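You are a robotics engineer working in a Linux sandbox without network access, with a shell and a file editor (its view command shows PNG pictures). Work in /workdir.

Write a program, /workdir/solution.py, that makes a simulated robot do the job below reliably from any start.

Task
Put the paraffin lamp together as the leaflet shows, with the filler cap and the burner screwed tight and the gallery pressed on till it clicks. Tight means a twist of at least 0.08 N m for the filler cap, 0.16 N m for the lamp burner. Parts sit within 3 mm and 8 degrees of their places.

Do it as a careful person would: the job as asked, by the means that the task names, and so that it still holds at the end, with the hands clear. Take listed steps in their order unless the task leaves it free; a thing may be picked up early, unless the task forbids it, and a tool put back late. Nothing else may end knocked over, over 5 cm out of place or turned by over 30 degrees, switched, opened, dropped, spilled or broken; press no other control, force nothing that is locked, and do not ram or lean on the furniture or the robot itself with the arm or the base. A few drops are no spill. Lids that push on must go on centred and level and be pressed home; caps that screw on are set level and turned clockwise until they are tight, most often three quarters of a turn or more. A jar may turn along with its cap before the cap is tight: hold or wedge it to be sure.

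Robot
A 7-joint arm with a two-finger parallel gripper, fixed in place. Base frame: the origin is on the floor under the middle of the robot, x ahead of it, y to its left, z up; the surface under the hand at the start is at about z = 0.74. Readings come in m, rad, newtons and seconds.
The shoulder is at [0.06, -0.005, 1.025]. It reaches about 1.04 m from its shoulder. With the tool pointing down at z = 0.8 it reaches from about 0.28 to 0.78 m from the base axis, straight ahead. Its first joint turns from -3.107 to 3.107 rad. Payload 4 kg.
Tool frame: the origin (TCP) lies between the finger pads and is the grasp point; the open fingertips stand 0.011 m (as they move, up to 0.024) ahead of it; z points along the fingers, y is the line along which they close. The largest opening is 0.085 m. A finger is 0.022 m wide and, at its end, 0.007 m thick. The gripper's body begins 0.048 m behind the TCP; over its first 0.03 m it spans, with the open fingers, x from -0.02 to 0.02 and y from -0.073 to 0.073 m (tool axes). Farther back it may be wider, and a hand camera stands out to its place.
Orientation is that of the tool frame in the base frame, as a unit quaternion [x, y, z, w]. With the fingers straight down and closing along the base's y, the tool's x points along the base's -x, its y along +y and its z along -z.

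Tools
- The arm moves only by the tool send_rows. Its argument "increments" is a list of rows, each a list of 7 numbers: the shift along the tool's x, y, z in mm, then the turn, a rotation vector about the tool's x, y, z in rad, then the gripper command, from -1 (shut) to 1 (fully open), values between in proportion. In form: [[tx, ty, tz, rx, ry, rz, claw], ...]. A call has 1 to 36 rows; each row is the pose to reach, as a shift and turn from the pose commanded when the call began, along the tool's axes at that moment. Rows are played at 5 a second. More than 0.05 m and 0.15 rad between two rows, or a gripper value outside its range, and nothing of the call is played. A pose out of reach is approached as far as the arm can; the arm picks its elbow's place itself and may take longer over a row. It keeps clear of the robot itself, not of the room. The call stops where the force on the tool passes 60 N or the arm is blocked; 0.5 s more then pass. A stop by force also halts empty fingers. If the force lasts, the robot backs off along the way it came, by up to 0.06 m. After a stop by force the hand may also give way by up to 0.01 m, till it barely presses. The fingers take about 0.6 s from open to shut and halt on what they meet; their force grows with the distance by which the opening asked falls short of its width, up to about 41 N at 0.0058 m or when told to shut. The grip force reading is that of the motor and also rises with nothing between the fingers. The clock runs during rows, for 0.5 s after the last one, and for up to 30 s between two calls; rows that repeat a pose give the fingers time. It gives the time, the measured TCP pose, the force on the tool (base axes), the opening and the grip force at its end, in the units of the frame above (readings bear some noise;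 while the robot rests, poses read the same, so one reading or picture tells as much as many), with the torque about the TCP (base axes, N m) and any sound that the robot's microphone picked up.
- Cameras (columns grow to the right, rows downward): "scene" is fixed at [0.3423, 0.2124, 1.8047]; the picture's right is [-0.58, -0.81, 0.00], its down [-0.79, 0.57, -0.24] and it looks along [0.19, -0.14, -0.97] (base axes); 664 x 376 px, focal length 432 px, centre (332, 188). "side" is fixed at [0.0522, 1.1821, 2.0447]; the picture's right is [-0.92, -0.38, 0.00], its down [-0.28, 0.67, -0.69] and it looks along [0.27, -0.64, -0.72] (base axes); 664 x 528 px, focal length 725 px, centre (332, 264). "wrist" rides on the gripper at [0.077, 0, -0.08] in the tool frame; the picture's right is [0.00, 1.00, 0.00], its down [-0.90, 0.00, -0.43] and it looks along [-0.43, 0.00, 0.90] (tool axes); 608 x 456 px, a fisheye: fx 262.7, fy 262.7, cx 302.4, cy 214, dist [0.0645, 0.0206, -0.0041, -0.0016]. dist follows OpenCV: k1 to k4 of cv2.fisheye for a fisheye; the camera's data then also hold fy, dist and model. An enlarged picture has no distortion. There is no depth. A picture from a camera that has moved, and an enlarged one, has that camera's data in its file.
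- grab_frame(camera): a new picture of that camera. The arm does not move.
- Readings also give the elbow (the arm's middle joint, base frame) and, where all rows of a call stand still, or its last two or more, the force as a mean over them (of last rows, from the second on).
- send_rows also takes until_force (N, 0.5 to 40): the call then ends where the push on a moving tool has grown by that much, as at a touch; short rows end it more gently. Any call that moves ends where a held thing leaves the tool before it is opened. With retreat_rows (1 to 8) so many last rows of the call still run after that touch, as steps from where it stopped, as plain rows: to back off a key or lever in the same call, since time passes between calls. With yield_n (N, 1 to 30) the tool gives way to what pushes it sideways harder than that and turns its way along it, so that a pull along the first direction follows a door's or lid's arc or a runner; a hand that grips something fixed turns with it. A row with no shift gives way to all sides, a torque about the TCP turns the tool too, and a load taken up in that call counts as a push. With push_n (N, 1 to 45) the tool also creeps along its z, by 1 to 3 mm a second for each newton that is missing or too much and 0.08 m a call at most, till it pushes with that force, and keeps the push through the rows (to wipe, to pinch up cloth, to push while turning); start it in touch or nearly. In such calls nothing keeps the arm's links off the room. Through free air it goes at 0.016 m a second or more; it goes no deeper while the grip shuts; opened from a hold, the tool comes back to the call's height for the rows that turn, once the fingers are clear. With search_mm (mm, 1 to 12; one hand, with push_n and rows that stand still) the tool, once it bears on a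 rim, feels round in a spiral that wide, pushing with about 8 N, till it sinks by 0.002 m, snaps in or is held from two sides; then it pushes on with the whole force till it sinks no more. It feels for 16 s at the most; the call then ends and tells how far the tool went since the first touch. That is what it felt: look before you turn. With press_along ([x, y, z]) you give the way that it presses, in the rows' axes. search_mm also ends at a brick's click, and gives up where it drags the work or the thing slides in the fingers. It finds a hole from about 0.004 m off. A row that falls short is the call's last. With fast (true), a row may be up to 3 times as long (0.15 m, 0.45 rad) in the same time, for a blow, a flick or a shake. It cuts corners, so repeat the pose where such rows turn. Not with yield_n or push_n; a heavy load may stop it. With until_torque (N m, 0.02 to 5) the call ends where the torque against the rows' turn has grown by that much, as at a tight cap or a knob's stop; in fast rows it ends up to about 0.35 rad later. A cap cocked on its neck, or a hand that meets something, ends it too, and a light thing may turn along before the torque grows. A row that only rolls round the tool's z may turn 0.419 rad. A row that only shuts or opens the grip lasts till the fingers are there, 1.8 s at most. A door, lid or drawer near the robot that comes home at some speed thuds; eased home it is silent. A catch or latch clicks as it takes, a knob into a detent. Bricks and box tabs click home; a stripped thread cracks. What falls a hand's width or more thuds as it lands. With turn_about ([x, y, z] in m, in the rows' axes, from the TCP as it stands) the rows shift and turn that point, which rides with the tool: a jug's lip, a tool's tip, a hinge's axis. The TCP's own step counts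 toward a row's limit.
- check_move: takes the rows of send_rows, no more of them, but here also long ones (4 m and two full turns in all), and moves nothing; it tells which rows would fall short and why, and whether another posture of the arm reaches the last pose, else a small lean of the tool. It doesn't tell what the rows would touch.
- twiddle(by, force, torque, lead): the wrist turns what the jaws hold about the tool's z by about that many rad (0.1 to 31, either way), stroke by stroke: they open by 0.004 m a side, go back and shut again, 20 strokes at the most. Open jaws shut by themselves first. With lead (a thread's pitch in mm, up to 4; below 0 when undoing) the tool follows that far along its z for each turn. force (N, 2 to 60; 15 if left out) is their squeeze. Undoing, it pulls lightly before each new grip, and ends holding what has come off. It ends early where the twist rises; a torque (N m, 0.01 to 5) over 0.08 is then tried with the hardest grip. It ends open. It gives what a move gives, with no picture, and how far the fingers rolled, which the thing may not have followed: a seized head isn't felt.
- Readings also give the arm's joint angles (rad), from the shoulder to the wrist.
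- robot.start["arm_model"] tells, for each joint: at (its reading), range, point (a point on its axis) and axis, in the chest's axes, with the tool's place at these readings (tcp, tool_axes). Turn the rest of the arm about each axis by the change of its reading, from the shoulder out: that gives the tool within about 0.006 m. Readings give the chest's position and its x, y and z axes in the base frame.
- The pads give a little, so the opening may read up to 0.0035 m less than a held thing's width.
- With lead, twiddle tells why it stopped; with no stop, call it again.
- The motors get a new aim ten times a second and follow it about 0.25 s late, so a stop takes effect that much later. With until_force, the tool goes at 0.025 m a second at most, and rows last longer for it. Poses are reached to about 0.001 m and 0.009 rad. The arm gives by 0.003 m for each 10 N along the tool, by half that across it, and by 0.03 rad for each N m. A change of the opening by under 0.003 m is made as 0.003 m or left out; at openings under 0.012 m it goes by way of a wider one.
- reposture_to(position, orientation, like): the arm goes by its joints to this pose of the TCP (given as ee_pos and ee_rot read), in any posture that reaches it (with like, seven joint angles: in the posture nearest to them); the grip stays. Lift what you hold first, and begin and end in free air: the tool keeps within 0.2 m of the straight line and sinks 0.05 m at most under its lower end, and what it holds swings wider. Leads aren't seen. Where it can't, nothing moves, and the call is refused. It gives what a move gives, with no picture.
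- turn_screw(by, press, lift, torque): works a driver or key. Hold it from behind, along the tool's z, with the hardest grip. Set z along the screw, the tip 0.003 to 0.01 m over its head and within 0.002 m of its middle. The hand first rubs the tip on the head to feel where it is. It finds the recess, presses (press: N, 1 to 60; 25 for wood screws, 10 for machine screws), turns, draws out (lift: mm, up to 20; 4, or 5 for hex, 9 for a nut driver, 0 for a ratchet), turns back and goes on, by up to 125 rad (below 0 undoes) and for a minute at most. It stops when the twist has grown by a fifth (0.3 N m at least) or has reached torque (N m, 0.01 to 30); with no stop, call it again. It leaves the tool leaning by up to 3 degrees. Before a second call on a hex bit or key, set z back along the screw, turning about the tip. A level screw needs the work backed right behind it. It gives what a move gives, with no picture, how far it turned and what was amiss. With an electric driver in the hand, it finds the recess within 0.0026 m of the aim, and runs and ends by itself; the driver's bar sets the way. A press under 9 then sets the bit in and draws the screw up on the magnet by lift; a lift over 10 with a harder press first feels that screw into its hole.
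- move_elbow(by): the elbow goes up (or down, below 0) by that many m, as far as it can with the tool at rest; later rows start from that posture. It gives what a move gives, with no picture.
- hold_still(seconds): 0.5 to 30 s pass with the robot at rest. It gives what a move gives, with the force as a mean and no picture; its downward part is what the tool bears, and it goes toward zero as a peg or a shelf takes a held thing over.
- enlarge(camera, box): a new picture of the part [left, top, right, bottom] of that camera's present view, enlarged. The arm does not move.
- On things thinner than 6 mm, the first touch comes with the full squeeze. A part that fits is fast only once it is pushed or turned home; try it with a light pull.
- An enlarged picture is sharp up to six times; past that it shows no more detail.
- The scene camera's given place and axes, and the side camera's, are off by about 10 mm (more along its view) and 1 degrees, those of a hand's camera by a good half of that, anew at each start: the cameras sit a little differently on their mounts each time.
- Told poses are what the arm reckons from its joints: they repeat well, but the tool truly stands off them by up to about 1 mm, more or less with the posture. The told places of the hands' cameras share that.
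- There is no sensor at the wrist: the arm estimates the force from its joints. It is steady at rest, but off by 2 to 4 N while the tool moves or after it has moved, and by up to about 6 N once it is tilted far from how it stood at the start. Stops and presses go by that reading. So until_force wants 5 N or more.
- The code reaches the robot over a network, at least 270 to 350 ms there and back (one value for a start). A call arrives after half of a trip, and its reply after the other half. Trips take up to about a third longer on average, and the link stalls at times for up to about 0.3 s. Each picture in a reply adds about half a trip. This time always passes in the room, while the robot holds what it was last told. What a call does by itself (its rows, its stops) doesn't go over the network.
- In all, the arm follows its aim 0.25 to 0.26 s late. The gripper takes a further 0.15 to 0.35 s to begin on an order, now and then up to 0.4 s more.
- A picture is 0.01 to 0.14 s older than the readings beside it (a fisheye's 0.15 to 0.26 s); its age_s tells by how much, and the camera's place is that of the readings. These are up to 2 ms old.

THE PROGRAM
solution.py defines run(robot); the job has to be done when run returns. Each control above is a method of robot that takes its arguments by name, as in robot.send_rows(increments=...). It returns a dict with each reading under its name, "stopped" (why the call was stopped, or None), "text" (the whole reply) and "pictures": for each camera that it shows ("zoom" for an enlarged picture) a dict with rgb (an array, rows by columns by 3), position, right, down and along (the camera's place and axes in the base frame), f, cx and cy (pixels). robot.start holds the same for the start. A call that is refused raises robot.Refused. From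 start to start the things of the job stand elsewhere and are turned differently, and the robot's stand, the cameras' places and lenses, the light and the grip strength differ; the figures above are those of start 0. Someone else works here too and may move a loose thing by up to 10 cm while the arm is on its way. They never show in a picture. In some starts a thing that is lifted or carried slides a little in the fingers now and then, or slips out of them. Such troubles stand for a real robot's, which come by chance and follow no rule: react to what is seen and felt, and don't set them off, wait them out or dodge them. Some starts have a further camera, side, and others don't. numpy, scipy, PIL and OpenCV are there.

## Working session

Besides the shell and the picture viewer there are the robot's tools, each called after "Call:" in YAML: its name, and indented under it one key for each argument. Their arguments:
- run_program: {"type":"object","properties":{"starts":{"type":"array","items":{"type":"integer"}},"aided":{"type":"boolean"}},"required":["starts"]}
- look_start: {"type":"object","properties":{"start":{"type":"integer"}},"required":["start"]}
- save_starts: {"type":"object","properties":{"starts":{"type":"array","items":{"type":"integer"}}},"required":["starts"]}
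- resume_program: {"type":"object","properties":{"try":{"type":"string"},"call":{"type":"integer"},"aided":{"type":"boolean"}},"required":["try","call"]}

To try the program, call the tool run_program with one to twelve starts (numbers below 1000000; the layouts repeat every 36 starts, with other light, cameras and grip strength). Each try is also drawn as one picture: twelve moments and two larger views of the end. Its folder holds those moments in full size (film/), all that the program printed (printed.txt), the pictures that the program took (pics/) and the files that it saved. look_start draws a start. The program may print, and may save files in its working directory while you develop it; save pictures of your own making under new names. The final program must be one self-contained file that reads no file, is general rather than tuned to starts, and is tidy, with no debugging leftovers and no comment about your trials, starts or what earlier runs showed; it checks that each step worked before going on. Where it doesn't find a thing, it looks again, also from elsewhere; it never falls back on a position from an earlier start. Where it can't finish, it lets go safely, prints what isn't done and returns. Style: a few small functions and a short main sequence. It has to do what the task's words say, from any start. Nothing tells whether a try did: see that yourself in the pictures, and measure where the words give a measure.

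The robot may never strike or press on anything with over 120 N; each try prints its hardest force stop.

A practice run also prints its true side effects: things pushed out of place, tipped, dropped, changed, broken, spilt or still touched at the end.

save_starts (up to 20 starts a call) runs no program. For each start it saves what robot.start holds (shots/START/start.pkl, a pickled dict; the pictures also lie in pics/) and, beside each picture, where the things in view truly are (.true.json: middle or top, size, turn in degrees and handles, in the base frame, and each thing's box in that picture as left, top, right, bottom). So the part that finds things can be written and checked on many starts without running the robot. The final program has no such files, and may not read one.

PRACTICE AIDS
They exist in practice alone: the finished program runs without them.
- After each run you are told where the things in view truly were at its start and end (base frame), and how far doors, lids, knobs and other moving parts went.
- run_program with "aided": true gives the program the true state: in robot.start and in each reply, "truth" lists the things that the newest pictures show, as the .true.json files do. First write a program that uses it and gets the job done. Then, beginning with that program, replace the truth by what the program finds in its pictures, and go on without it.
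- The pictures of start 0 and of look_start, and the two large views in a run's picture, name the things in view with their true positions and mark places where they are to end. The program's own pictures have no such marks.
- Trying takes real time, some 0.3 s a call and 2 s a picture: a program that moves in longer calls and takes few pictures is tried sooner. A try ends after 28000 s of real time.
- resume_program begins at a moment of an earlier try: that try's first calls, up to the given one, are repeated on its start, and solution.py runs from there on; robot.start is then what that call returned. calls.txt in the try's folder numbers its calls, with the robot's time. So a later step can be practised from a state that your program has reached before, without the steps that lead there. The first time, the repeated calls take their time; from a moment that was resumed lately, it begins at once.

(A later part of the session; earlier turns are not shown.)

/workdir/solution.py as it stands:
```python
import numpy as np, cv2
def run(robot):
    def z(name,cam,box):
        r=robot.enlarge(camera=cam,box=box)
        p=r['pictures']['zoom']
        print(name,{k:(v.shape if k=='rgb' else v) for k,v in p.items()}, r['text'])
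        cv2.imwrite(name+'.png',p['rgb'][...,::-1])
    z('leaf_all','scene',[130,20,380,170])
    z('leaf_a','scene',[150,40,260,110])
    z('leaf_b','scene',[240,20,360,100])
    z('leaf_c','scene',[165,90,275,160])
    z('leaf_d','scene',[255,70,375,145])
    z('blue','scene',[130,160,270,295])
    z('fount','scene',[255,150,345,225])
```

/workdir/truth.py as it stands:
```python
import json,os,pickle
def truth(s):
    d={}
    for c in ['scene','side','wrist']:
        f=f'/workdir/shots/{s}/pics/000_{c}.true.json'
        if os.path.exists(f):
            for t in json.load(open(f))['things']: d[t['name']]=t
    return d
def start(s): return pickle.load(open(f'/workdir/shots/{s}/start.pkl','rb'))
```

Call:
run_program:
  starts: [7]
  aided: true

```text
start 7: the program ran to its end; ended at 3 s after 7 calls; force stops 0; side effects: none; picture: runs/003_start7/film.png
truly, at the start (base frame, m): green lamp fount middle [0.608, 0.051, 0.804], turned -109.0 degrees; wick sleeve middle [0.711, -0.135, 0.771], turned 92.0 degrees; flame spreader middle [0.631, -0.132, 0.765], turned 92.0 degrees; shade ring middle [0.703, 0.26, 0.749], turned 75.0 degrees; glass chimney middle [0.796, 0.47, 0.805], turned 58.0 degrees; white lamp shade middle [0.614, 0.38, 0.787], turned 75.0 degrees; smoke cap middle [0.552, -0.139, 0.759], turned 92.0 degrees; filler cap middle [0.846, -0.308, 0.747], turned -87.0 degrees; lamp burner middle [0.635, -0.252, 0.769], turned 92.0 degrees; chimney gallery middle [0.555, -0.254, 0.754], turned -178.0 degrees; lamp leaflet middle [0.372, 0.048, 0.873], turned 92.0 degrees
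truly, at the end (base frame, m): green lamp fount middle [0.608, 0.051, 0.804], turned -109.0 degrees; wick sleeve middle [0.711, -0.135, 0.771], turned 92.0 degrees; flame spreader middle [0.631, -0.132, 0.765], turned 92.0 degrees; shade ring middle [0.703, 0.26, 0.749], turned 75.0 degrees; glass chimney middle [0.796, 0.47, 0.805], turned 58.0 degrees; white lamp shade middle [0.614, 0.38, 0.787], turned 75.0 degrees; smoke cap middle [0.552, -0.139, 0.759], turned 92.0 degrees; filler cap middle [0.846, -0.308, 0.747], turned -87.0 degrees; lamp burner middle [0.635, -0.252, 0.769], turned 92.0 degrees; chimney gallery middle [0.555, -0.254, 0.754], turned -178.0 degrees; lamp leaflet middle [0.372, 0.048, 0.873], turned 92.0 degrees
leaf_all {'position': array([0.9512, 0.06  , 1.8681]), 'right': array([0.2417, 0.9704, 0.    ]), 'down': array([ 0.9315, -0.232 , -0.28  ]), 'along': array([-0.2717,  0.0677, -0.96  ]), 'f': 1261.4, 'cx': 525.0, 'cy': 421.1, 'age_s': 0.03, 'rgb': (376, 664, 3)} 2.51 times; it has an f, cx and cy of its own
leaf_a {'position': array([0.9512, 0.06  , 1.8681]), 'right': array([0.2417, 0.9704, 0.    ]), 'down': array([ 0.9315, -0.232 , -0.28  ]), 'along': array([-0.2717,  0.0677, -0.96  ]), 'f': 2703.0, 'cx': 1014.2, 'cy': 795.0, 'age_s': 0.045, 'rgb': (376, 664, 3)} 5.37 times; it has an f, cx and cy of its own
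leaf_b {'position': array([0.9512, 0.06  , 1.8681]), 'right': array([0.2417, 0.9704, 0.    ]), 'down': array([ 0.9315, -0.232 , -0.28  ]), 'along': array([-0.2717,  0.0677, -0.96  ]), 'f': 2365.1, 'cx': 482.4, 'cy': 789.6, 'age_s': 0.04, 'rgb': (376, 664, 3)} 4.70 times; it has an f, cx and cy of its own
leaf_c {'position': array([0.9512, 0.06  , 1.8681]), 'right': array([0.2417, 0.9704, 0.    ]), 'down': array([ 0.9315, -0.232 , -0.28  ]), 'along': array([-0.2717,  0.0677, -0.96  ]), 'f': 2703.0, 'cx': 933.6, 'cy': 526.4, 'age_s': 0.025, 'rgb': (376, 664, 3)} 5.37 times; it has an f, cx and cy of its own
leaf_d {'position': array([0.9512, 0.06  , 1.8681]), 'right': array([0.2417, 0.9704, 0.    ]), 'down': array([ 0.9315, -0.232 , -0.28  ]), 'along': array([-0.2717,  0.0677, -0.96  ]), 'f': 2522.8, 'cx': 417.2, 'cy': 591.6, 'age_s': 0.033, 'rgb': (376, 664, 3)} 5.01 times; it has an f, cx and cy of its own
blue {'position': array([0.9512, 0.06  , 1.8681]), 'right': array([0.2417, 0.9704, 0.    ]), 'down': array([ 0.9315, -0.232 , -0.28  ]), 'along': array([-0.2717,  0.0677, -0.96  ]), 'f': 1401.5, 'cx': 699.6, 'cy': 78.0, 'age_s': 0.028, 'rgb': (376, 664, 3)} 2.79 times; it has an f, cx and cy of its own
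fount {'position': array([0.9512, 0.06  , 1.8681]), 'right': array([0.2417, 0.9704, 0.    ]), 'down': array([ 0.9315, -0.232 , -0.28  ]), 'along': array([-0.2717,  0.0677, -0.96  ]), 'f': 2522.8, 'cx': 492.4, 'cy': 190.5, 'age_s': 0.023, 'rgb': (376, 664, 3)} 5.01 times; it has an f, cx and cy of its own
```

```bash
cd /workdir && ls -R runs/003_start7 | head -50; cat runs/003_start7/calls.txt; python3 -c "
import cv2,numpy as np
d='runs/003_start7/'
ims=[cv2.imread(d+f'leaf_{k}.png') for k in 'abcd']
M=np.vstack([np.hstack(ims[:2]),np.hstack(ims[2:])])
cv2.imwrite('v/leaf.png',cv2.resize(M,None,fx=1.5,fy=1.5,interpolation=cv2.INTER_CUBIC))
"
python3 -c "
from truth import *
import numpy as np
names=['green lamp fount','filler cap','wick sleeve','flame spreader','smoke cap','lamp burner','chimney gallery','shade ring','white lamp shade','glass chimney']
alln=set()
for s in range(15,40):
    d=truth(s); alln|=set(d)
    print(s,' '.join(('%5.2f,%5.2f|'%tuple(d[n]['centre'][:2]) if n in d else '    none   |') for n in names), 'maxr %.2f'%max(np.hypot(*d[n]['centre'][:2]) for n in names if n in d), d.get('lamp leaflet',{}).get('centre',''), max(d[n].get('tilt',0) for n in d), d['green lamp fount']['foot_top_z'][0])
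print(alln)
for n in names: print(n,{tuple(truth(s)[n]['size']) for s in range(40) if n in truth(s)})
"
```

```text
runs/003_start7:
blue.png
calls.txt
film
film.png
fount.png
leaf_a.png
leaf_all.png
leaf_b.png
leaf_c.png
leaf_d.png
pics
printed.txt
solution.py

runs/003_start7/film:
00_0s.png
01_0s.png
02_0s.png
03_0s.png
04_0s.png
05_0s.png
06_3s.png
07_3s.png
08_3s.png
09_3s.png
10_3s.png
11_3s.png

runs/003_start7/pics:
000_scene.json
000_scene.png
000_side.json
000_side.png
000_wrist.json
000_wrist.png
001_zoom.json
001_zoom.png
002_zoom.json
002_zoom.png
003_zoom.json
003_zoom.png
004_zoom.json
004_zoom.png
005_zoom.json
005_zoom.png
006_zoom.json
006_zoom.png
007_zoom.json
007_zoom.png
1 0.2 s enlarge
2 0.7 s enlarge
3 1.1 s enlarge
4 1.6 s enlarge
5 2.0 s enlarge
6 2.5 s enlarge
7 3.0 s enlarge
15  0.62,-0.04|  0.85,-0.38|  0.73,-0.23|  0.65,-0.23|  0.57,-0.23|  0.65,-0.35|  0.57,-0.34|  0.71, 0.16|  0.59, 0.25|  0.83, 0.35| maxr 0.94 [0.383, -0.041, 0.873] 0 0.74
16  0.70,-0.06|  0.46, 0.32|  0.57, 0.13|  0.65, 0.12|  0.73, 0.13|  0.65, 0.24|  0.73, 0.24|  0.59,-0.26|  0.71,-0.35|  0.46,-0.44| maxr 0.79  0 0.74
17  0.61,-0.16|  0.53, 0.24|  0.57, 0.03|  0.65, 0.03|  0.73, 0.03|  0.65, 0.14|  0.73, 0.14|  0.59,-0.36|  0.71,-0.45|  0.46,-0.54| maxr 0.84  0 0.74
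18  0.67,-0.07|  0.59, 0.20|  0.57, 0.13|  0.65, 0.12|  0.73, 0.13|  0.65, 0.24|  0.73, 0.24|  0.59,-0.26|  0.71,-0.35|  0.54,-0.47| maxr 0.79 [0.915, -0.027, 0.873] 0 0.74
19  0.63,-0.12|  0.53, 0.16|  0.52, 0.09|  0.60, 0.08|  0.68, 0.09|  0.60, 0.20|  0.69, 0.20|  0.56,-0.33|  0.68,-0.41|  0.42,-0.50| maxr 0.79  0 0.74
20  0.61,-0.06|  0.50, 0.26|  0.58, 0.14|  0.66, 0.13|  0.74, 0.14|  0.66, 0.25|  0.74, 0.25|  0.59,-0.26|  0.71,-0.35|  0.47,-0.45| maxr 0.79  0 0.74
21  0.61,-0.06|  0.49, 0.31|  0.57, 0.13|  0.65, 0.12|  0.73, 0.13|  0.65, 0.24|  0.73, 0.24|  0.59,-0.29|  0.70,-0.39|  0.56,-0.42| maxr 0.80  0 0.74
22  0.63,-0.00|  0.86,-0.24|  0.71,-0.20|  0.63,-0.20|  0.55,-0.20|  0.64,-0.32|  0.56,-0.32|  0.70, 0.20|  0.59, 0.31|  0.72, 0.32| maxr 0.89 [0.384, -0.052, 0.873] 0 0.74
23  0.61,-0.16|  0.45, 0.10|  0.57, 0.03|  0.65, 0.03|  0.73, 0.03|  0.65, 0.14|  0.73, 0.14|  0.60,-0.39|  0.72,-0.48|  0.49,-0.47| maxr 0.86  0 0.74
24  0.61, 0.00|  0.81,-0.24|  0.73,-0.18|  0.65,-0.17|  0.57,-0.18|  0.65,-0.30|  0.57,-0.29|  0.71, 0.21|  0.59, 0.30|  0.75, 0.42| maxr 0.86 [0.384, -0.009, 0.873] 0 0.74
25  0.69, 0.01|  0.76,-0.32|  0.73,-0.18|  0.65,-0.17|  0.57,-0.18|  0.65,-0.30|  0.57,-0.29|  0.71, 0.21|  0.59, 0.30|  0.81, 0.29| maxr 0.86 [0.391, -0.066, 0.873] 0 0.74
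26  0.63,-0.11|  0.40, 0.14|  0.54, 0.09|  0.62, 0.09|  0.70, 0.09|  0.61, 0.20|  0.69, 0.21|  0.54,-0.31|  0.66,-0.40|  0.47,-0.52| maxr 0.77  0 0.74
27  0.69,-0.03|  0.44, 0.33|  0.57, 0.13|  0.65, 0.12|  0.73, 0.13|  0.65, 0.24|  0.73, 0.24|  0.58,-0.26|  0.70,-0.35|  0.60,-0.39| maxr 0.79  0 0.74
28  0.61,-0.16|  0.49, 0.14|  0.59, 0.05|  0.67, 0.04|  0.75, 0.05|  0.67, 0.16|  0.75, 0.16|  0.59,-0.39|  0.72,-0.48|  0.49,-0.47| maxr 0.86  0 0.74
29  0.61,-0.16|  0.46, 0.20|  0.57, 0.03|  0.65, 0.03|  0.73, 0.03|  0.65, 0.14|  0.73, 0.14|  0.59,-0.36|  0.71,-0.45|  0.46,-0.54| maxr 0.84  0 0.74
30  0.69, 0.06|  0.80,-0.34|  0.73,-0.13|  0.65,-0.12|  0.57,-0.13|  0.65,-0.25|  0.57,-0.24|  0.71, 0.26|  0.59, 0.35|  0.81, 0.42| maxr 0.91 [0.385, 0.03, 0.873] 0 0.74
31  0.61,-0.16|  0.57, 0.11|  0.59, 0.04|  0.67, 0.04|  0.75, 0.04|  0.67, 0.16|  0.75, 0.16|  0.60,-0.37|  0.70,-0.49|  0.47,-0.55| maxr 0.85  0 0.74
32  0.56,-0.11|  0.55, 0.17|  0.52, 0.10|  0.60, 0.09|  0.68, 0.09|  0.61, 0.21|  0.69, 0.21|  0.54,-0.32|  0.66,-0.42|  0.45,-0.48| maxr 0.78  0 0.74
33  0.63,-0.03|  0.71,-0.34|  0.73,-0.27|  0.65,-0.26|  0.57,-0.25|  0.64,-0.37|  0.56,-0.37|  0.70, 0.17|  0.58, 0.26|  0.86, 0.33| maxr 0.92 [0.386, -0.037, 0.873] 0 0.74
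34  0.61,-0.03|  0.81,-0.25|  0.73,-0.18|  0.65,-0.17|  0.57,-0.18|  0.65,-0.30|  0.57,-0.29|  0.71, 0.21|  0.59, 0.30|  0.72, 0.41| maxr 0.85 [0.405, -0.092, 0.873] 0 0.74
35  0.69,-0.04|  0.71,-0.30|  0.73,-0.23|  0.65,-0.23|  0.57,-0.23|  0.65,-0.35|  0.57,-0.34|  0.72, 0.18|  0.60, 0.28|  0.80, 0.30| maxr 0.86 [0.388, -0.09, 0.873] 0 0.74
36  0.63, 0.12|  0.41, 0.45|  0.53, 0.29|  0.61, 0.28|  0.69, 0.29|  0.61, 0.40|  0.69, 0.40|  0.54,-0.11|  0.66,-0.20|  0.53,-0.32| maxr 0.80  0 0.74
37  0.62,-0.12|  0.54, 0.23|  0.52, 0.08|  0.60, 0.07|  0.68, 0.08|  0.60, 0.20|  0.68, 0.20|  0.55,-0.30|  0.66,-0.41|  0.53,-0.44| maxr 0.78 [0.864, -0.108, 0.873] 0 0.74
38  0.56,-0.11|  0.43, 0.27|  0.52, 0.08|  0.60, 0.07|  0.68, 0.08|  0.60, 0.20|  0.68, 0.20|  0.55,-0.32|  0.66,-0.42|  0.49,-0.45| maxr 0.78  0 0.74
39  0.63, 0.13|  0.77,-0.30|  0.73,-0.08|  0.65,-0.07|  0.57,-0.08|  0.65,-0.20|  0.57,-0.20|  0.71, 0.31|  0.59, 0.40|  0.70, 0.44| maxr 0.83 [0.392, 0.099, 0.873] 0 0.74
{'lamp leaflet', 'red lamp tray', 'lamp burner', 'smoke cap', 'green lamp fount', 'white lamp shade', 'wick sleeve', 'chimney gallery', 'blue lamp tray', 'glass chimney', 'filler cap', 'barrel pump handle', 'shade ring', 'flame spreader'}
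green lamp fount {(0.144, 0.144, 0.129)}
filler cap {(0.024, 0.024, 0.015)}
wick sleeve {(0.023, 0.023, 0.055)}
flame spreader {(0.02, 0.02, 0.037)}
smoke cap {(0.044, 0.044, 0.03)}
lamp burner {(0.062, 0.052, 0.05)}
chimney gallery {(0.052, 0.052, 0.02)}
shade ring {(0.114, 0.114, 0.011)}
white lamp shade {(0.114, 0.111, 0.086)}
glass chimney {(0.051, 0.051, 0.13)}
```

View /workdir/v/leaf.png

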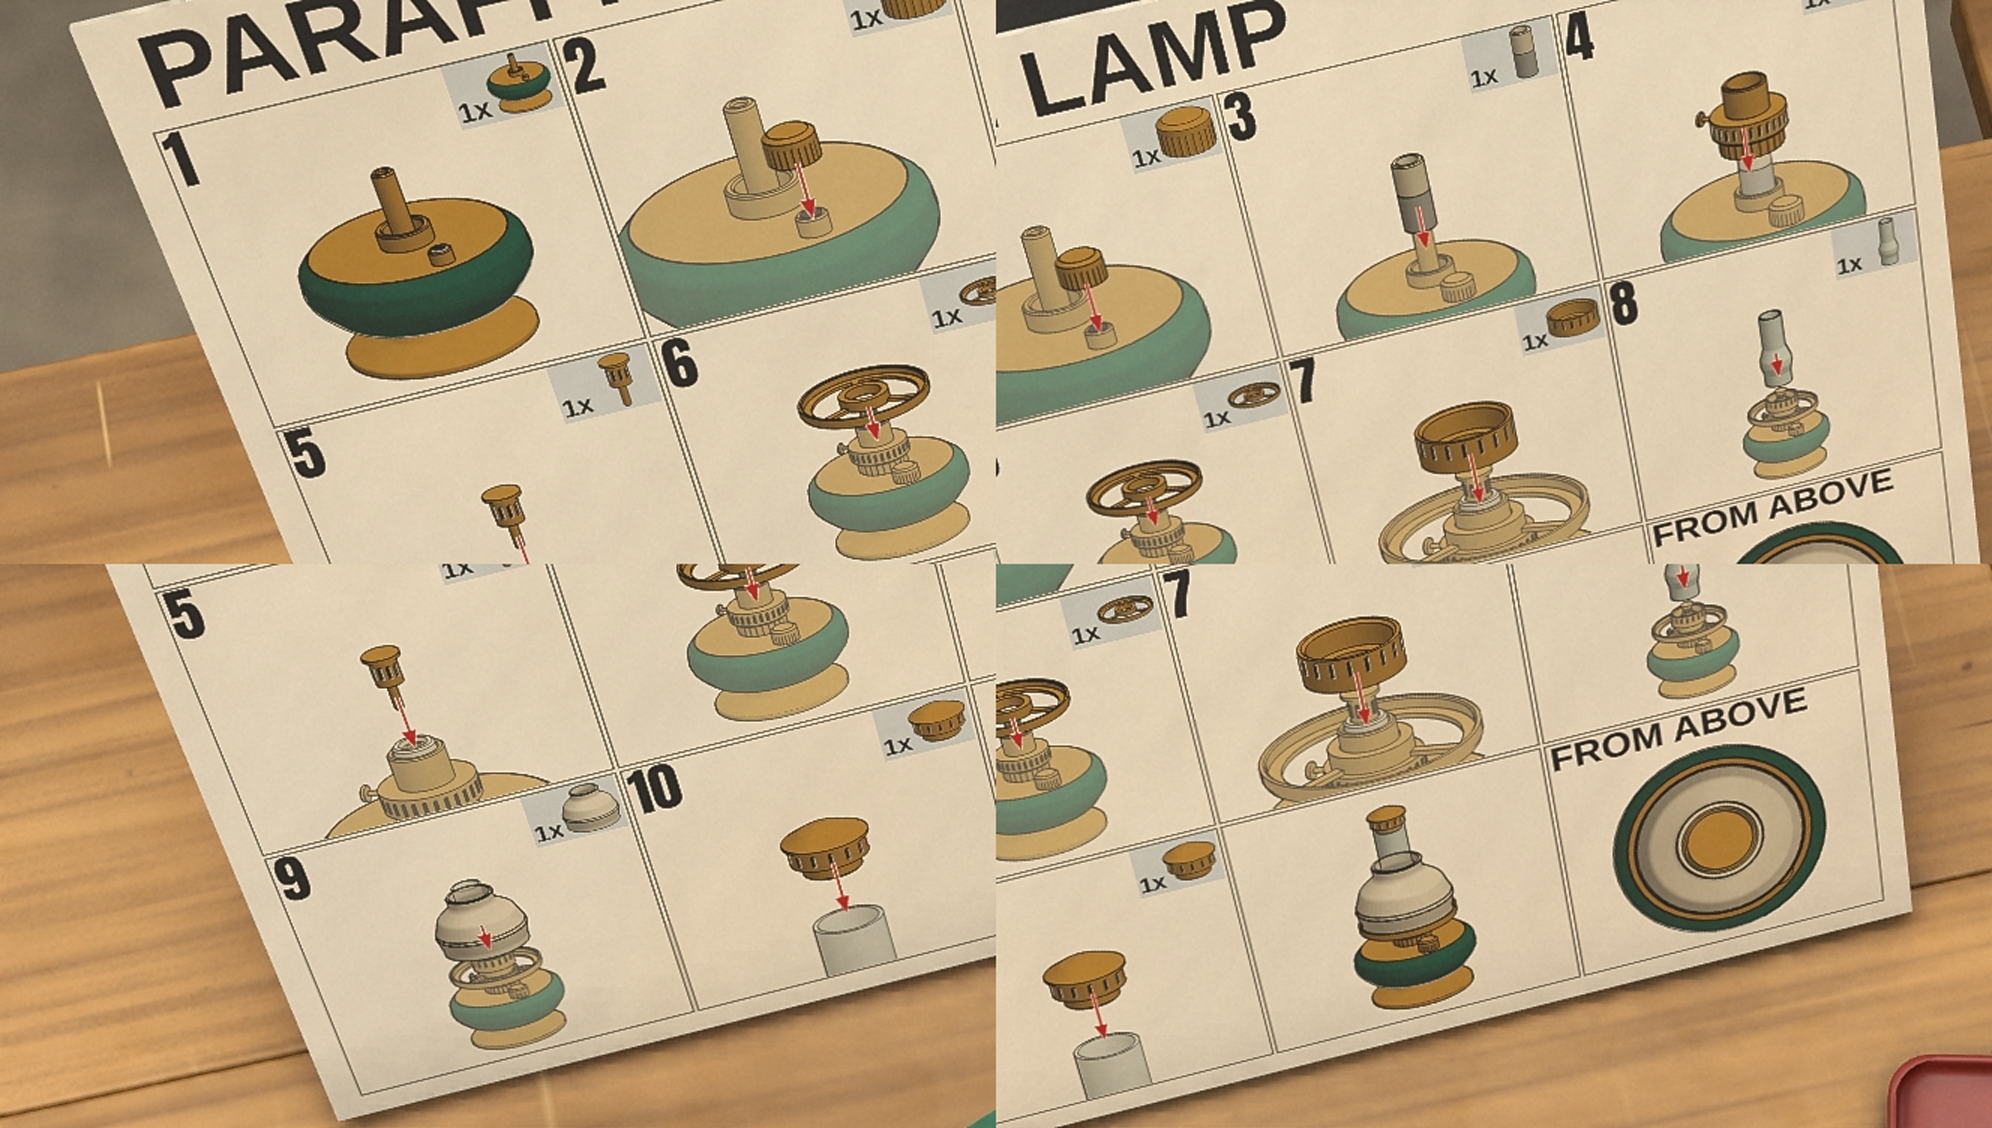

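```bash
mkdir -p /workdir/dev && cd /workdir && cat > dev/base0.py <<'E'
import numpy as np, cv2, pickle
from scipy.spatial.transform import Rotation as Rot
np.set_printoptions(precision=4, suppress=True, linewidth=200)
DOWN = np.diag([-1.,1.,-1.])
def Rz(a): return Rot.from_rotvec([0,0,a]).as_matrix()
def Ry(a): return Rot.from_rotvec([0,a,0]).as_matrix()
def ori(yaw,lean=0.): return Rz(yaw)@Ry(-lean)@DOWN
class Arm:
    def __init__(s,robot):
        s.robot=robot; s.claw=1.; s.note(robot.start); s.log=[]
    def note(s,r):
        if 'ee_pos' in r:
            s.r=r; s.p=np.array(r['ee_pos']); s.R=Rot.from_quat(r['ee_rot']).as_matrix()
        return r
    def rows(s,p,R,step=0.04,turn=0.13):
        d=s.R.T@(np.array(p)-s.p); w=Rot.from_matrix(s.R.T@R).as_rotvec()
        n=int(max(1,np.ceil(np.linalg.norm(d)/step),np.ceil(np.linalg.norm(w)/turn)))
        return [[*map(float,d*1000*k/n),*map(float,w*k/n),s.claw] for k in range(1,n+1)]
    def go(s,p,R=None,step=0.04,**kw):
        R=s.R if R is None else R
        rows=s.rows(p,R,step)
        while len(rows)>36:
            s.note(s.robot.send_rows(increments=rows[:36],**kw)); rows=s.rows(p,R,step)
        r=s.note(s.robot.send_rows(increments=rows,**kw))
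        print('go',np.array(p),'err mm',(s.p-p)*1000,'rot',Rot.from_matrix(s.R@R.T).as_rotvec(),'F',r['ft_force'],r['stopped'],list(r.get('pictures',{})))
        return r
    def grip(s,c):
        s.claw=c
        r=s.note(s.robot.send_rows(increments=[[0,0,0,0,0,0,c]]))
        print('grip',c,r['grip_width'],r['finger_force'],r['ft_force'],r['moment'])
        return r
    def snap(s,name,box=None,cam='wrist'):
        r=s.robot.enlarge(camera=cam,box=box) if box is not None else s.robot.grab_frame(camera=cam)
        pic=r['pictures']['zoom' if box is not None else cam]
        pickle.dump(dict(pic=pic,p=s.p,R=s.R,truth=r.get('truth'),q=s.r['joint angles'],w=s.r['grip_width']),open(name+'.pkl','wb'))
        cv2.imwrite(name+'.png',pic['rgb'][...,::-1])
        return pic
def fish(pic,P):
    d=np.array(P)-pic['position']; x,y,z=d@pic['right'],d@pic['down'],d@pic['along']
    r=np.hypot(x,y); t=np.arctan2(r,z); k=pic['dist']
    td=t*(1+k[0]*t**2+k[1]*t**4+k[2]*t**6+k[3]*t**8)
    return np.array([pic['cx']+pic['f']*td*x/r,pic['cy']+pic['fy']*td*y/r])
E
cat > dev/e1.py <<'E'
def run(robot):
    A=Arm(robot)
    print(robot.start['truth'])
    T={t['name']:t for t in (robot.start['truth']['things'] if isinstance(robot.start['truth'],dict) else robot.start['truth'])}
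    first=True
    for n in ['filler cap','lamp burner','chimney gallery','smoke cap','flame spreader','wick sleeve','green lamp fount','shade ring','white lamp shade','glass chimney']:
        t=T[n]; c=np.array(t['centre']); top=t['foot_top_z'][1]
        yaw=np.arctan2(c[1],c[0]-.06); R=ori(yaw)
        p=np.array([c[0],c[1],top+0.04])
        A.go([*A.p[:2],max(A.p[2],0.93)]); A.go([*p[:2],0.93],R); r=A.go(p,R)
        if first: print(r.keys(), r['text']); first=False
        k=n.split()[-2]+'_'+n.split()[-1]
        pic=A.snap(k+'_w')
        u=fish(pic,c); h=max(t['size'])*0.75/np.linalg.norm(c-pic['position'])*262+10
        z=A.snap(k+'_z',[float(u[0]-h*4/3),float(u[1]-h),float(u[0]+h*4/3),float(u[1]+h)])
        print({a:b for a,b in z.items() if a!='rgb'}, {a:b for a,b in pic.items() if a!='rgb'})
E
cat dev/base0.py dev/e1.py > solution.py
```

```text
(no output)
```

Call:
run_program:
  starts: [2]
  aided: true

```text
start 2: the program ran to its end; ended at 72 s after 50 calls; force stops 0; side effects: none; picture: runs/004_start2/film.png
truly, at the start (base frame, m): green lamp fount middle [0.56, -0.11, 0.804], turned -90.0 degrees; wick sleeve middle [0.52, 0.08, 0.771], turned -90.0 degrees; flame spreader middle [0.6, 0.075, 0.765], turned -90.0 degrees; shade ring middle [0.552, -0.318, 0.749], turned -97.0 degrees; glass chimney middle [0.493, -0.447, 0.809], turned -137.0 degrees; white lamp shade middle [0.656, -0.425, 0.787], turned -97.0 degrees; smoke cap middle [0.68, 0.08, 0.759], turned -90.0 degrees; filler cap middle [0.433, 0.271, 0.747], turned 113.0 degrees; lamp burner middle [0.6, 0.195, 0.769], turned -90.0 degrees; chimney gallery middle [0.68, 0.195, 0.754], turned 0.0 degrees; red lamp tray middle [0.604, -0.373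, 0.745], turned -97.0 degrees
truly, at the end (base frame, m): green lamp fount middle [0.56, -0.11, 0.804], turned -90.0 degrees; wick sleeve middle [0.52, 0.08, 0.771], turned -90.0 degrees; flame spreader middle [0.6, 0.075, 0.765], turned -90.0 degrees; shade ring middle [0.552, -0.318, 0.749], turned -97.0 degrees; glass chimney middle [0.493, -0.447, 0.809], turned -137.0 degrees; white lamp shade middle [0.656, -0.425, 0.787], turned -97.0 degrees; smoke cap middle [0.68, 0.08, 0.759], turned -90.0 degrees; filler cap middle [0.433, 0.271, 0.747], turned 113.0 degrees; lamp burner middle [0.6, 0.195, 0.769], turned -90.0 degrees; chimney gallery middle [0.68, 0.195, 0.754], turned 0.0 degrees; red lamp tray middle [0.604, -0.373, 0.745], turned -97.0 degrees
 mm [1.3 1.  0.6] rot [-0.0011 -0.0038  0.0062] F [0.5, 1.3, 1.5] None []
go [ 0.552 -0.318  0.795] err mm [-1.4 -1.2 -0.2] rot [ 0.0033 -0.003  -0.002 ] F [0.8, 1.1, 2.6] None []
{'position': array([ 0.4852, -0.2769,  0.8753]), 'right': array([0.5457, 0.8379, 0.002 ]), 'down': array([ 0.7558, -0.4933,  0.4306]), 'along': array([ 0.3617, -0.2334, -0.9026]), 'f': 256.1, 'cx': 297.1, 'cy': 253.4, 'age_s': 0.228} {'position': array([ 0.4852, -0.2769,  0.8753]), 'right': array([0.5457, 0.8379, 0.0019]), 'down': array([ 0.7558, -0.4933,  0.4305]), 'along': array([ 0.3617, -0.2334, -0.9027]), 'f': 262.7, 'cx': 302.4, 'cy': 214.0, 'fy': 262.7, 'dist': array([ 0.0645,  0.0206, -0.0041, -0.0016]), 'model': 'fisheye', 'age_s': 0.219}
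go [ 0.5506 -0.3192  0.93  ] err mm [1.3 0.5 0.5] rot [-0.0019  0.0006 -0.    ] F [1.0, 1.0, 1.0] None []
go [ 0.656 -0.425  0.93 ] err mm [-23.4  23.1  -1. ] rot [-0.0032  0.0031  0.012 ] F [0.5, 1.3, 1.2] None []
go [ 0.656 -0.425  0.87 ] err mm [-17.7  17.6  41.6] rot [-0.0057  0.0018  0.0038] F [-0.6, 0.7, 2.0] None []
{'position': array([ 0.5747, -0.3622,  0.9919]), 'right': array([ 0.5788,  0.8155, -0.0053]), 'down': array([ 0.7372, -0.5205,  0.4308]), 'along': array([ 0.3486, -0.2533, -0.9024]), 'f': 485.0, 'cx': 312.5, 'cy': 292.5, 'age_s': 0.216} {'position': array([ 0.5747, -0.3622,  0.992 ]), 'right': array([ 0.5788,  0.8155, -0.0053]), 'down': array([ 0.7372, -0.5204,  0.431 ]), 'along': array([ 0.3487, -0.2534, -0.9023]), 'f': 262.7, 'cx': 302.4, 'cy': 214.0, 'fy': 262.7, 'dist': array([ 0.0645,  0.0206, -0.0041, -0.0016]), 'model': 'fisheye', 'age_s': 0.223}
go [ 0.6383 -0.4074  0.93  ] err mm [-0.8  0.3 -8.8] rot [-0.0024 -0.0076  0.0083] F [-0.2, -0.6, 0.5] None []
go [ 0.493 -0.447  0.93 ] err mm [-0.4  1.4  1.4] rot [ 0.0021 -0.0052 -0.0043] F [1.9, 1.3, 1.3] None []
go [ 0.493 -0.447  0.914] err mm [ 0.1 -0.4 -1.3] rot [-0.0032  0.0079  0.002 ] F [1.3, 0.0, 1.8] None []
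{'position': array([ 0.4389, -0.3919,  0.9937]), 'right': array([ 0.7173,  0.6967, -0.0063]), 'down': array([ 0.6322, -0.6471,  0.426 ]), 'along': array([ 0.2928, -0.3095, -0.9048]), 'f': 342.3, 'cx': 299.3, 'cy': 326.0, 'age_s': 0.229} {'position': array([ 0.4389, -0.3919,  0.9936]), 'right': array([ 0.7173,  0.6968, -0.0062]), 'down': array([ 0.6323, -0.6472,  0.4258]), 'along': array([ 0.2927, -0.3094, -0.9048]), 'f': 262.7, 'cx': 302.4, 'cy': 214.0, 'fy': 262.7, 'dist': array([ 0.0645,  0.0206, -0.0041, -0.0016]), 'model': 'fisheye', 'age_s': 0.2}
```

```bash
ls /workdir/runs
```

```text
003_start7
004_start2
```

```bash
cd /workdir && head -c 3500 runs/004_start2/printed.txt | tail -c 1500; echo; grep -v position runs/004_start2/printed.txt | grep ^go | cut -c1-150 | head -24; cat > mont.py <<'E'
import cv2,numpy as np,sys
def mont(files,out,cols=3,w=608,h=456,label=True):
    ims=[]
    for f in files:
        i=cv2.imread(f) if isinstance(f,str) else f
        if i is None: i=np.zeros((h,w,3),np.uint8)
        s=min(w/i.shape[1],h/i.shape[0]); i=cv2.resize(i,None,fx=s,fy=s,interpolation=cv2.INTER_AREA if s<1 else cv2.INTER_CUBIC)
        c=np.zeros((h,w,3),np.uint8); c[:i.shape[0],:i.shape[1]]=i[:h,:w]
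        if label and isinstance(f,str): cv2.putText(c,f.split('/')[-1],(4,14),0,0.45,(0,255,0),1)
        ims.append(c)
    while len(ims)%cols: ims.append(np.zeros((h,w,3),np.uint8))
    cv2.imwrite(out,np.vstack([np.hstack(ims[i:i+cols]) for i in range(0,len(ims),cols)]))
if __name__=='__main__':
    cols=int(sys.argv[2]); w=int(sys.argv[3])
    mont(sys.argv[4:],sys.argv[1],cols,w,w*3//4)
E
python3 mont.py v/m.png 3 608 $(ls runs/004_start2/*_z.png | grep -v white)
```

```text
les', 'elbow', "joints allow a turn about the tool's z of", 'chest position', 'chest axes', 'truth', 'pictures']) clock: 8.7
ee_pos: [0.4327, 0.2726, 0.7948]
ee_rot: [-0.308, 0.951, 0.0, -0.001]
ft_force: [-0.8, 0.8, 1.9]
moment: [-0.11, -0.14, -0.05]
grip_width: 0.0853
finger_force: 0.1
joint angles: [0.901, 0.71, 0.414, 1.794, -0.407, 0.723, -2.782]
elbow: [0.236, 0.2131, 1.3421]
joints allow a turn about the tool's z of: [0.873, -6.283]
chest position: [0.0002, -0.0, 1.0248]
chest axes: [[1.0, 0.0, 0.0], [0.0, 1.0, 0.0], [0.0, 0.0, 1.0]]
{'position': array([0.3694, 0.228 , 0.8752]), 'right': array([-0.5858,  0.8105,  0.0006]), 'down': array([0.7326, 0.5292, 0.428 ]), 'along': array([ 0.3465,  0.2512, -0.9038]), 'f': 1398.3, 'cx': 328.9, 'cy': 161.5, 'age_s': 0.203} {'position': array([0.3693, 0.228 , 0.8751]), 'right': array([-0.5859,  0.8104,  0.0006]), 'down': array([0.7326, 0.5294, 0.4279]), 'along': array([ 0.3464,  0.2511, -0.9038]), 'f': 262.7, 'cx': 302.4, 'cy': 214.0, 'fy': 262.7, 'dist': array([ 0.0645,  0.0206, -0.0041, -0.0016]), 'model': 'fisheye', 'age_s': 0.198}
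go [0.4327 0.2726 0.93  ] err mm [-1.1 -1.   0.9] rot [0. 0. 0.] F [0.3, 0.5, 0.8] None []
go [0.6   0.195 0.93 ] err mm [0.9 0.5 0.1] rot [0.0036 0.0027 0.0012] F [-0.4, 0.1, 1.5] None []
go [0.6   0.195 0.834] err mm [ 0.5 -0.1  0.3] rot [-0.0029 -0.0066  0.0032] F [0.4, 1.1, 0.9] None []
{'position': array([0.5262, 0.1693, 0.914 ]), 'right': array([-0.342 ,  0.9397, -0.0042]), 'down': array([0.8458
go [ 0.3139 -0.3885  1.0392] err mm [0. 0. 0.] rot [0. 0. 0.] F [-0.3, 0.3, 0.2] None []
go [0.433 0.271 0.93 ] err mm [ 0.5 -1.1  0.2] rot [-0.0006  0.0019 -0.0019] F [0.3, 1.1, 1.5] None []
go [0.433 0.271 0.795] err mm [-0.3  1.6 -0.2] rot [-0.0006  0.0019 -0.0019] F [-0.8, 0.8, 1.9] None []
go [0.4327 0.2726 0.93  ] err mm [-1.1 -1.   0.9] rot [0. 0. 0.] F [0.3, 0.5, 0.8] None []
go [0.6   0.195 0.93 ] err mm [0.9 0.5 0.1] rot [0.0036 0.0027 0.0012] F [-0.4, 0.1, 1.5] None []
go [0.6   0.195 0.834] err mm [ 0.5 -0.1  0.3] rot [-0.0029 -0.0066  0.0032] F [0.4, 1.1, 0.9] None []
go [0.6005 0.1949 0.93  ] err mm [ 0.   0.5 -0.3] rot [ 0.0003 -0.002   0.    ] F [0.7, 1.3, 0.6] None []
go [0.68  0.195 0.93 ] err mm [ 0.2 -0.7 -0.9] rot [ 0.0008  0.0082 -0.0014] F [-0.7, 1.6, 2.0] None []
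go [0.68  0.195 0.804] err mm [1.2 0.4 0.9] rot [-0.004  -0.0006  0.0006] F [-0.3, 0.9, 1.9] None []
go [0.6812 0.1954 0.93  ] err mm [-1.  -0.2  0.3] rot [ 0.0029 -0.0056  0.    ] F [0.8, 0.8, 0.7] None []
go [0.68 0.08 0.93] err mm [-0.2  0.1  0. ] rot [ 0.0062 -0.0036 -0.0002] F [0.5, 1.1, 1.7] None []
go [0.68  0.08  0.814] err mm [-0.1 -0.9  0.1] rot [-0.0041  0.0017 -0.0002] F [0.4, 1.2, 1.2] None []
go [0.6799 0.0791 0.93  ] err mm [-0.3 -0.2 -0.3] rot [0. 0. 0.] F [0.7, 0.7, 0.8] None []
go [0.6   0.075 0.93 ] err mm [ 0.6  0.  -1.1] rot [-0.0021  0.0019 -0.0019] F [0.8, 1.0, 2.1] None []
go [0.6   0.075 0.824] err mm [0.1 0.9 1.2] rot [-0.0021  0.0019 -0.0019] F [-1.3, 0.0, 1.0] None []
go [0.6001 0.0759 0.93  ] err mm [-0.2 -1.  -0.8] rot [0. 0. 0.] F [-0.6, 0.3, 0.3] None []
go [0.52 0.08 0.93] err mm [ 0.2 -1.   0. ] rot [ 0.0022 -0.0018  0.0041] F [0.6, 0.7, 1.1] None []
go [0.52  0.08  0.839] err mm [-0.3  0.1 -0. ] rot [0.002  0.0002 0.0021] F [-0.4, 1.1, 0.7] None []
go [0.5197 0.0801 0.93  ] err mm [0.  0.4 0.7] rot [ 0.0002 -0.002   0.002 ] F [0.4, 1.4, 0.4] None []
go [ 0.56 -0.11  0.93] err mm [-0.9  0.7  0.6] rot [ 0.0002  0.002  -0.0039] F [0.7, 0.4, 0.8] None []
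go [ 0.56  -0.11   0.909] err mm [-0.3  0.3 -0.6] rot [ 0.0004  0.004  -0.0059] F [1.1, 1.9, 1.0] None []
go [ 0.5597 -0.1097  0.93  ] err mm [ 0.1 -0.7 -0.8] rot [-0.0002 -0.002   0.002 ] F [0.5, 0.3, 0.7] None []
go [ 0.552 -0.318  0.93 ] err mm [1.3 1.  0.6] rot [-0.0011 -0.0038  0.0062] F [0.5, 1.3, 1.5] None []
go [ 0.552 -0.318  0.795] err mm [-1.4 -1.2 -0.2] rot [ 0.0033 -0.003  -0.002 ] F [0.8, 1.1, 2.6] None []
```

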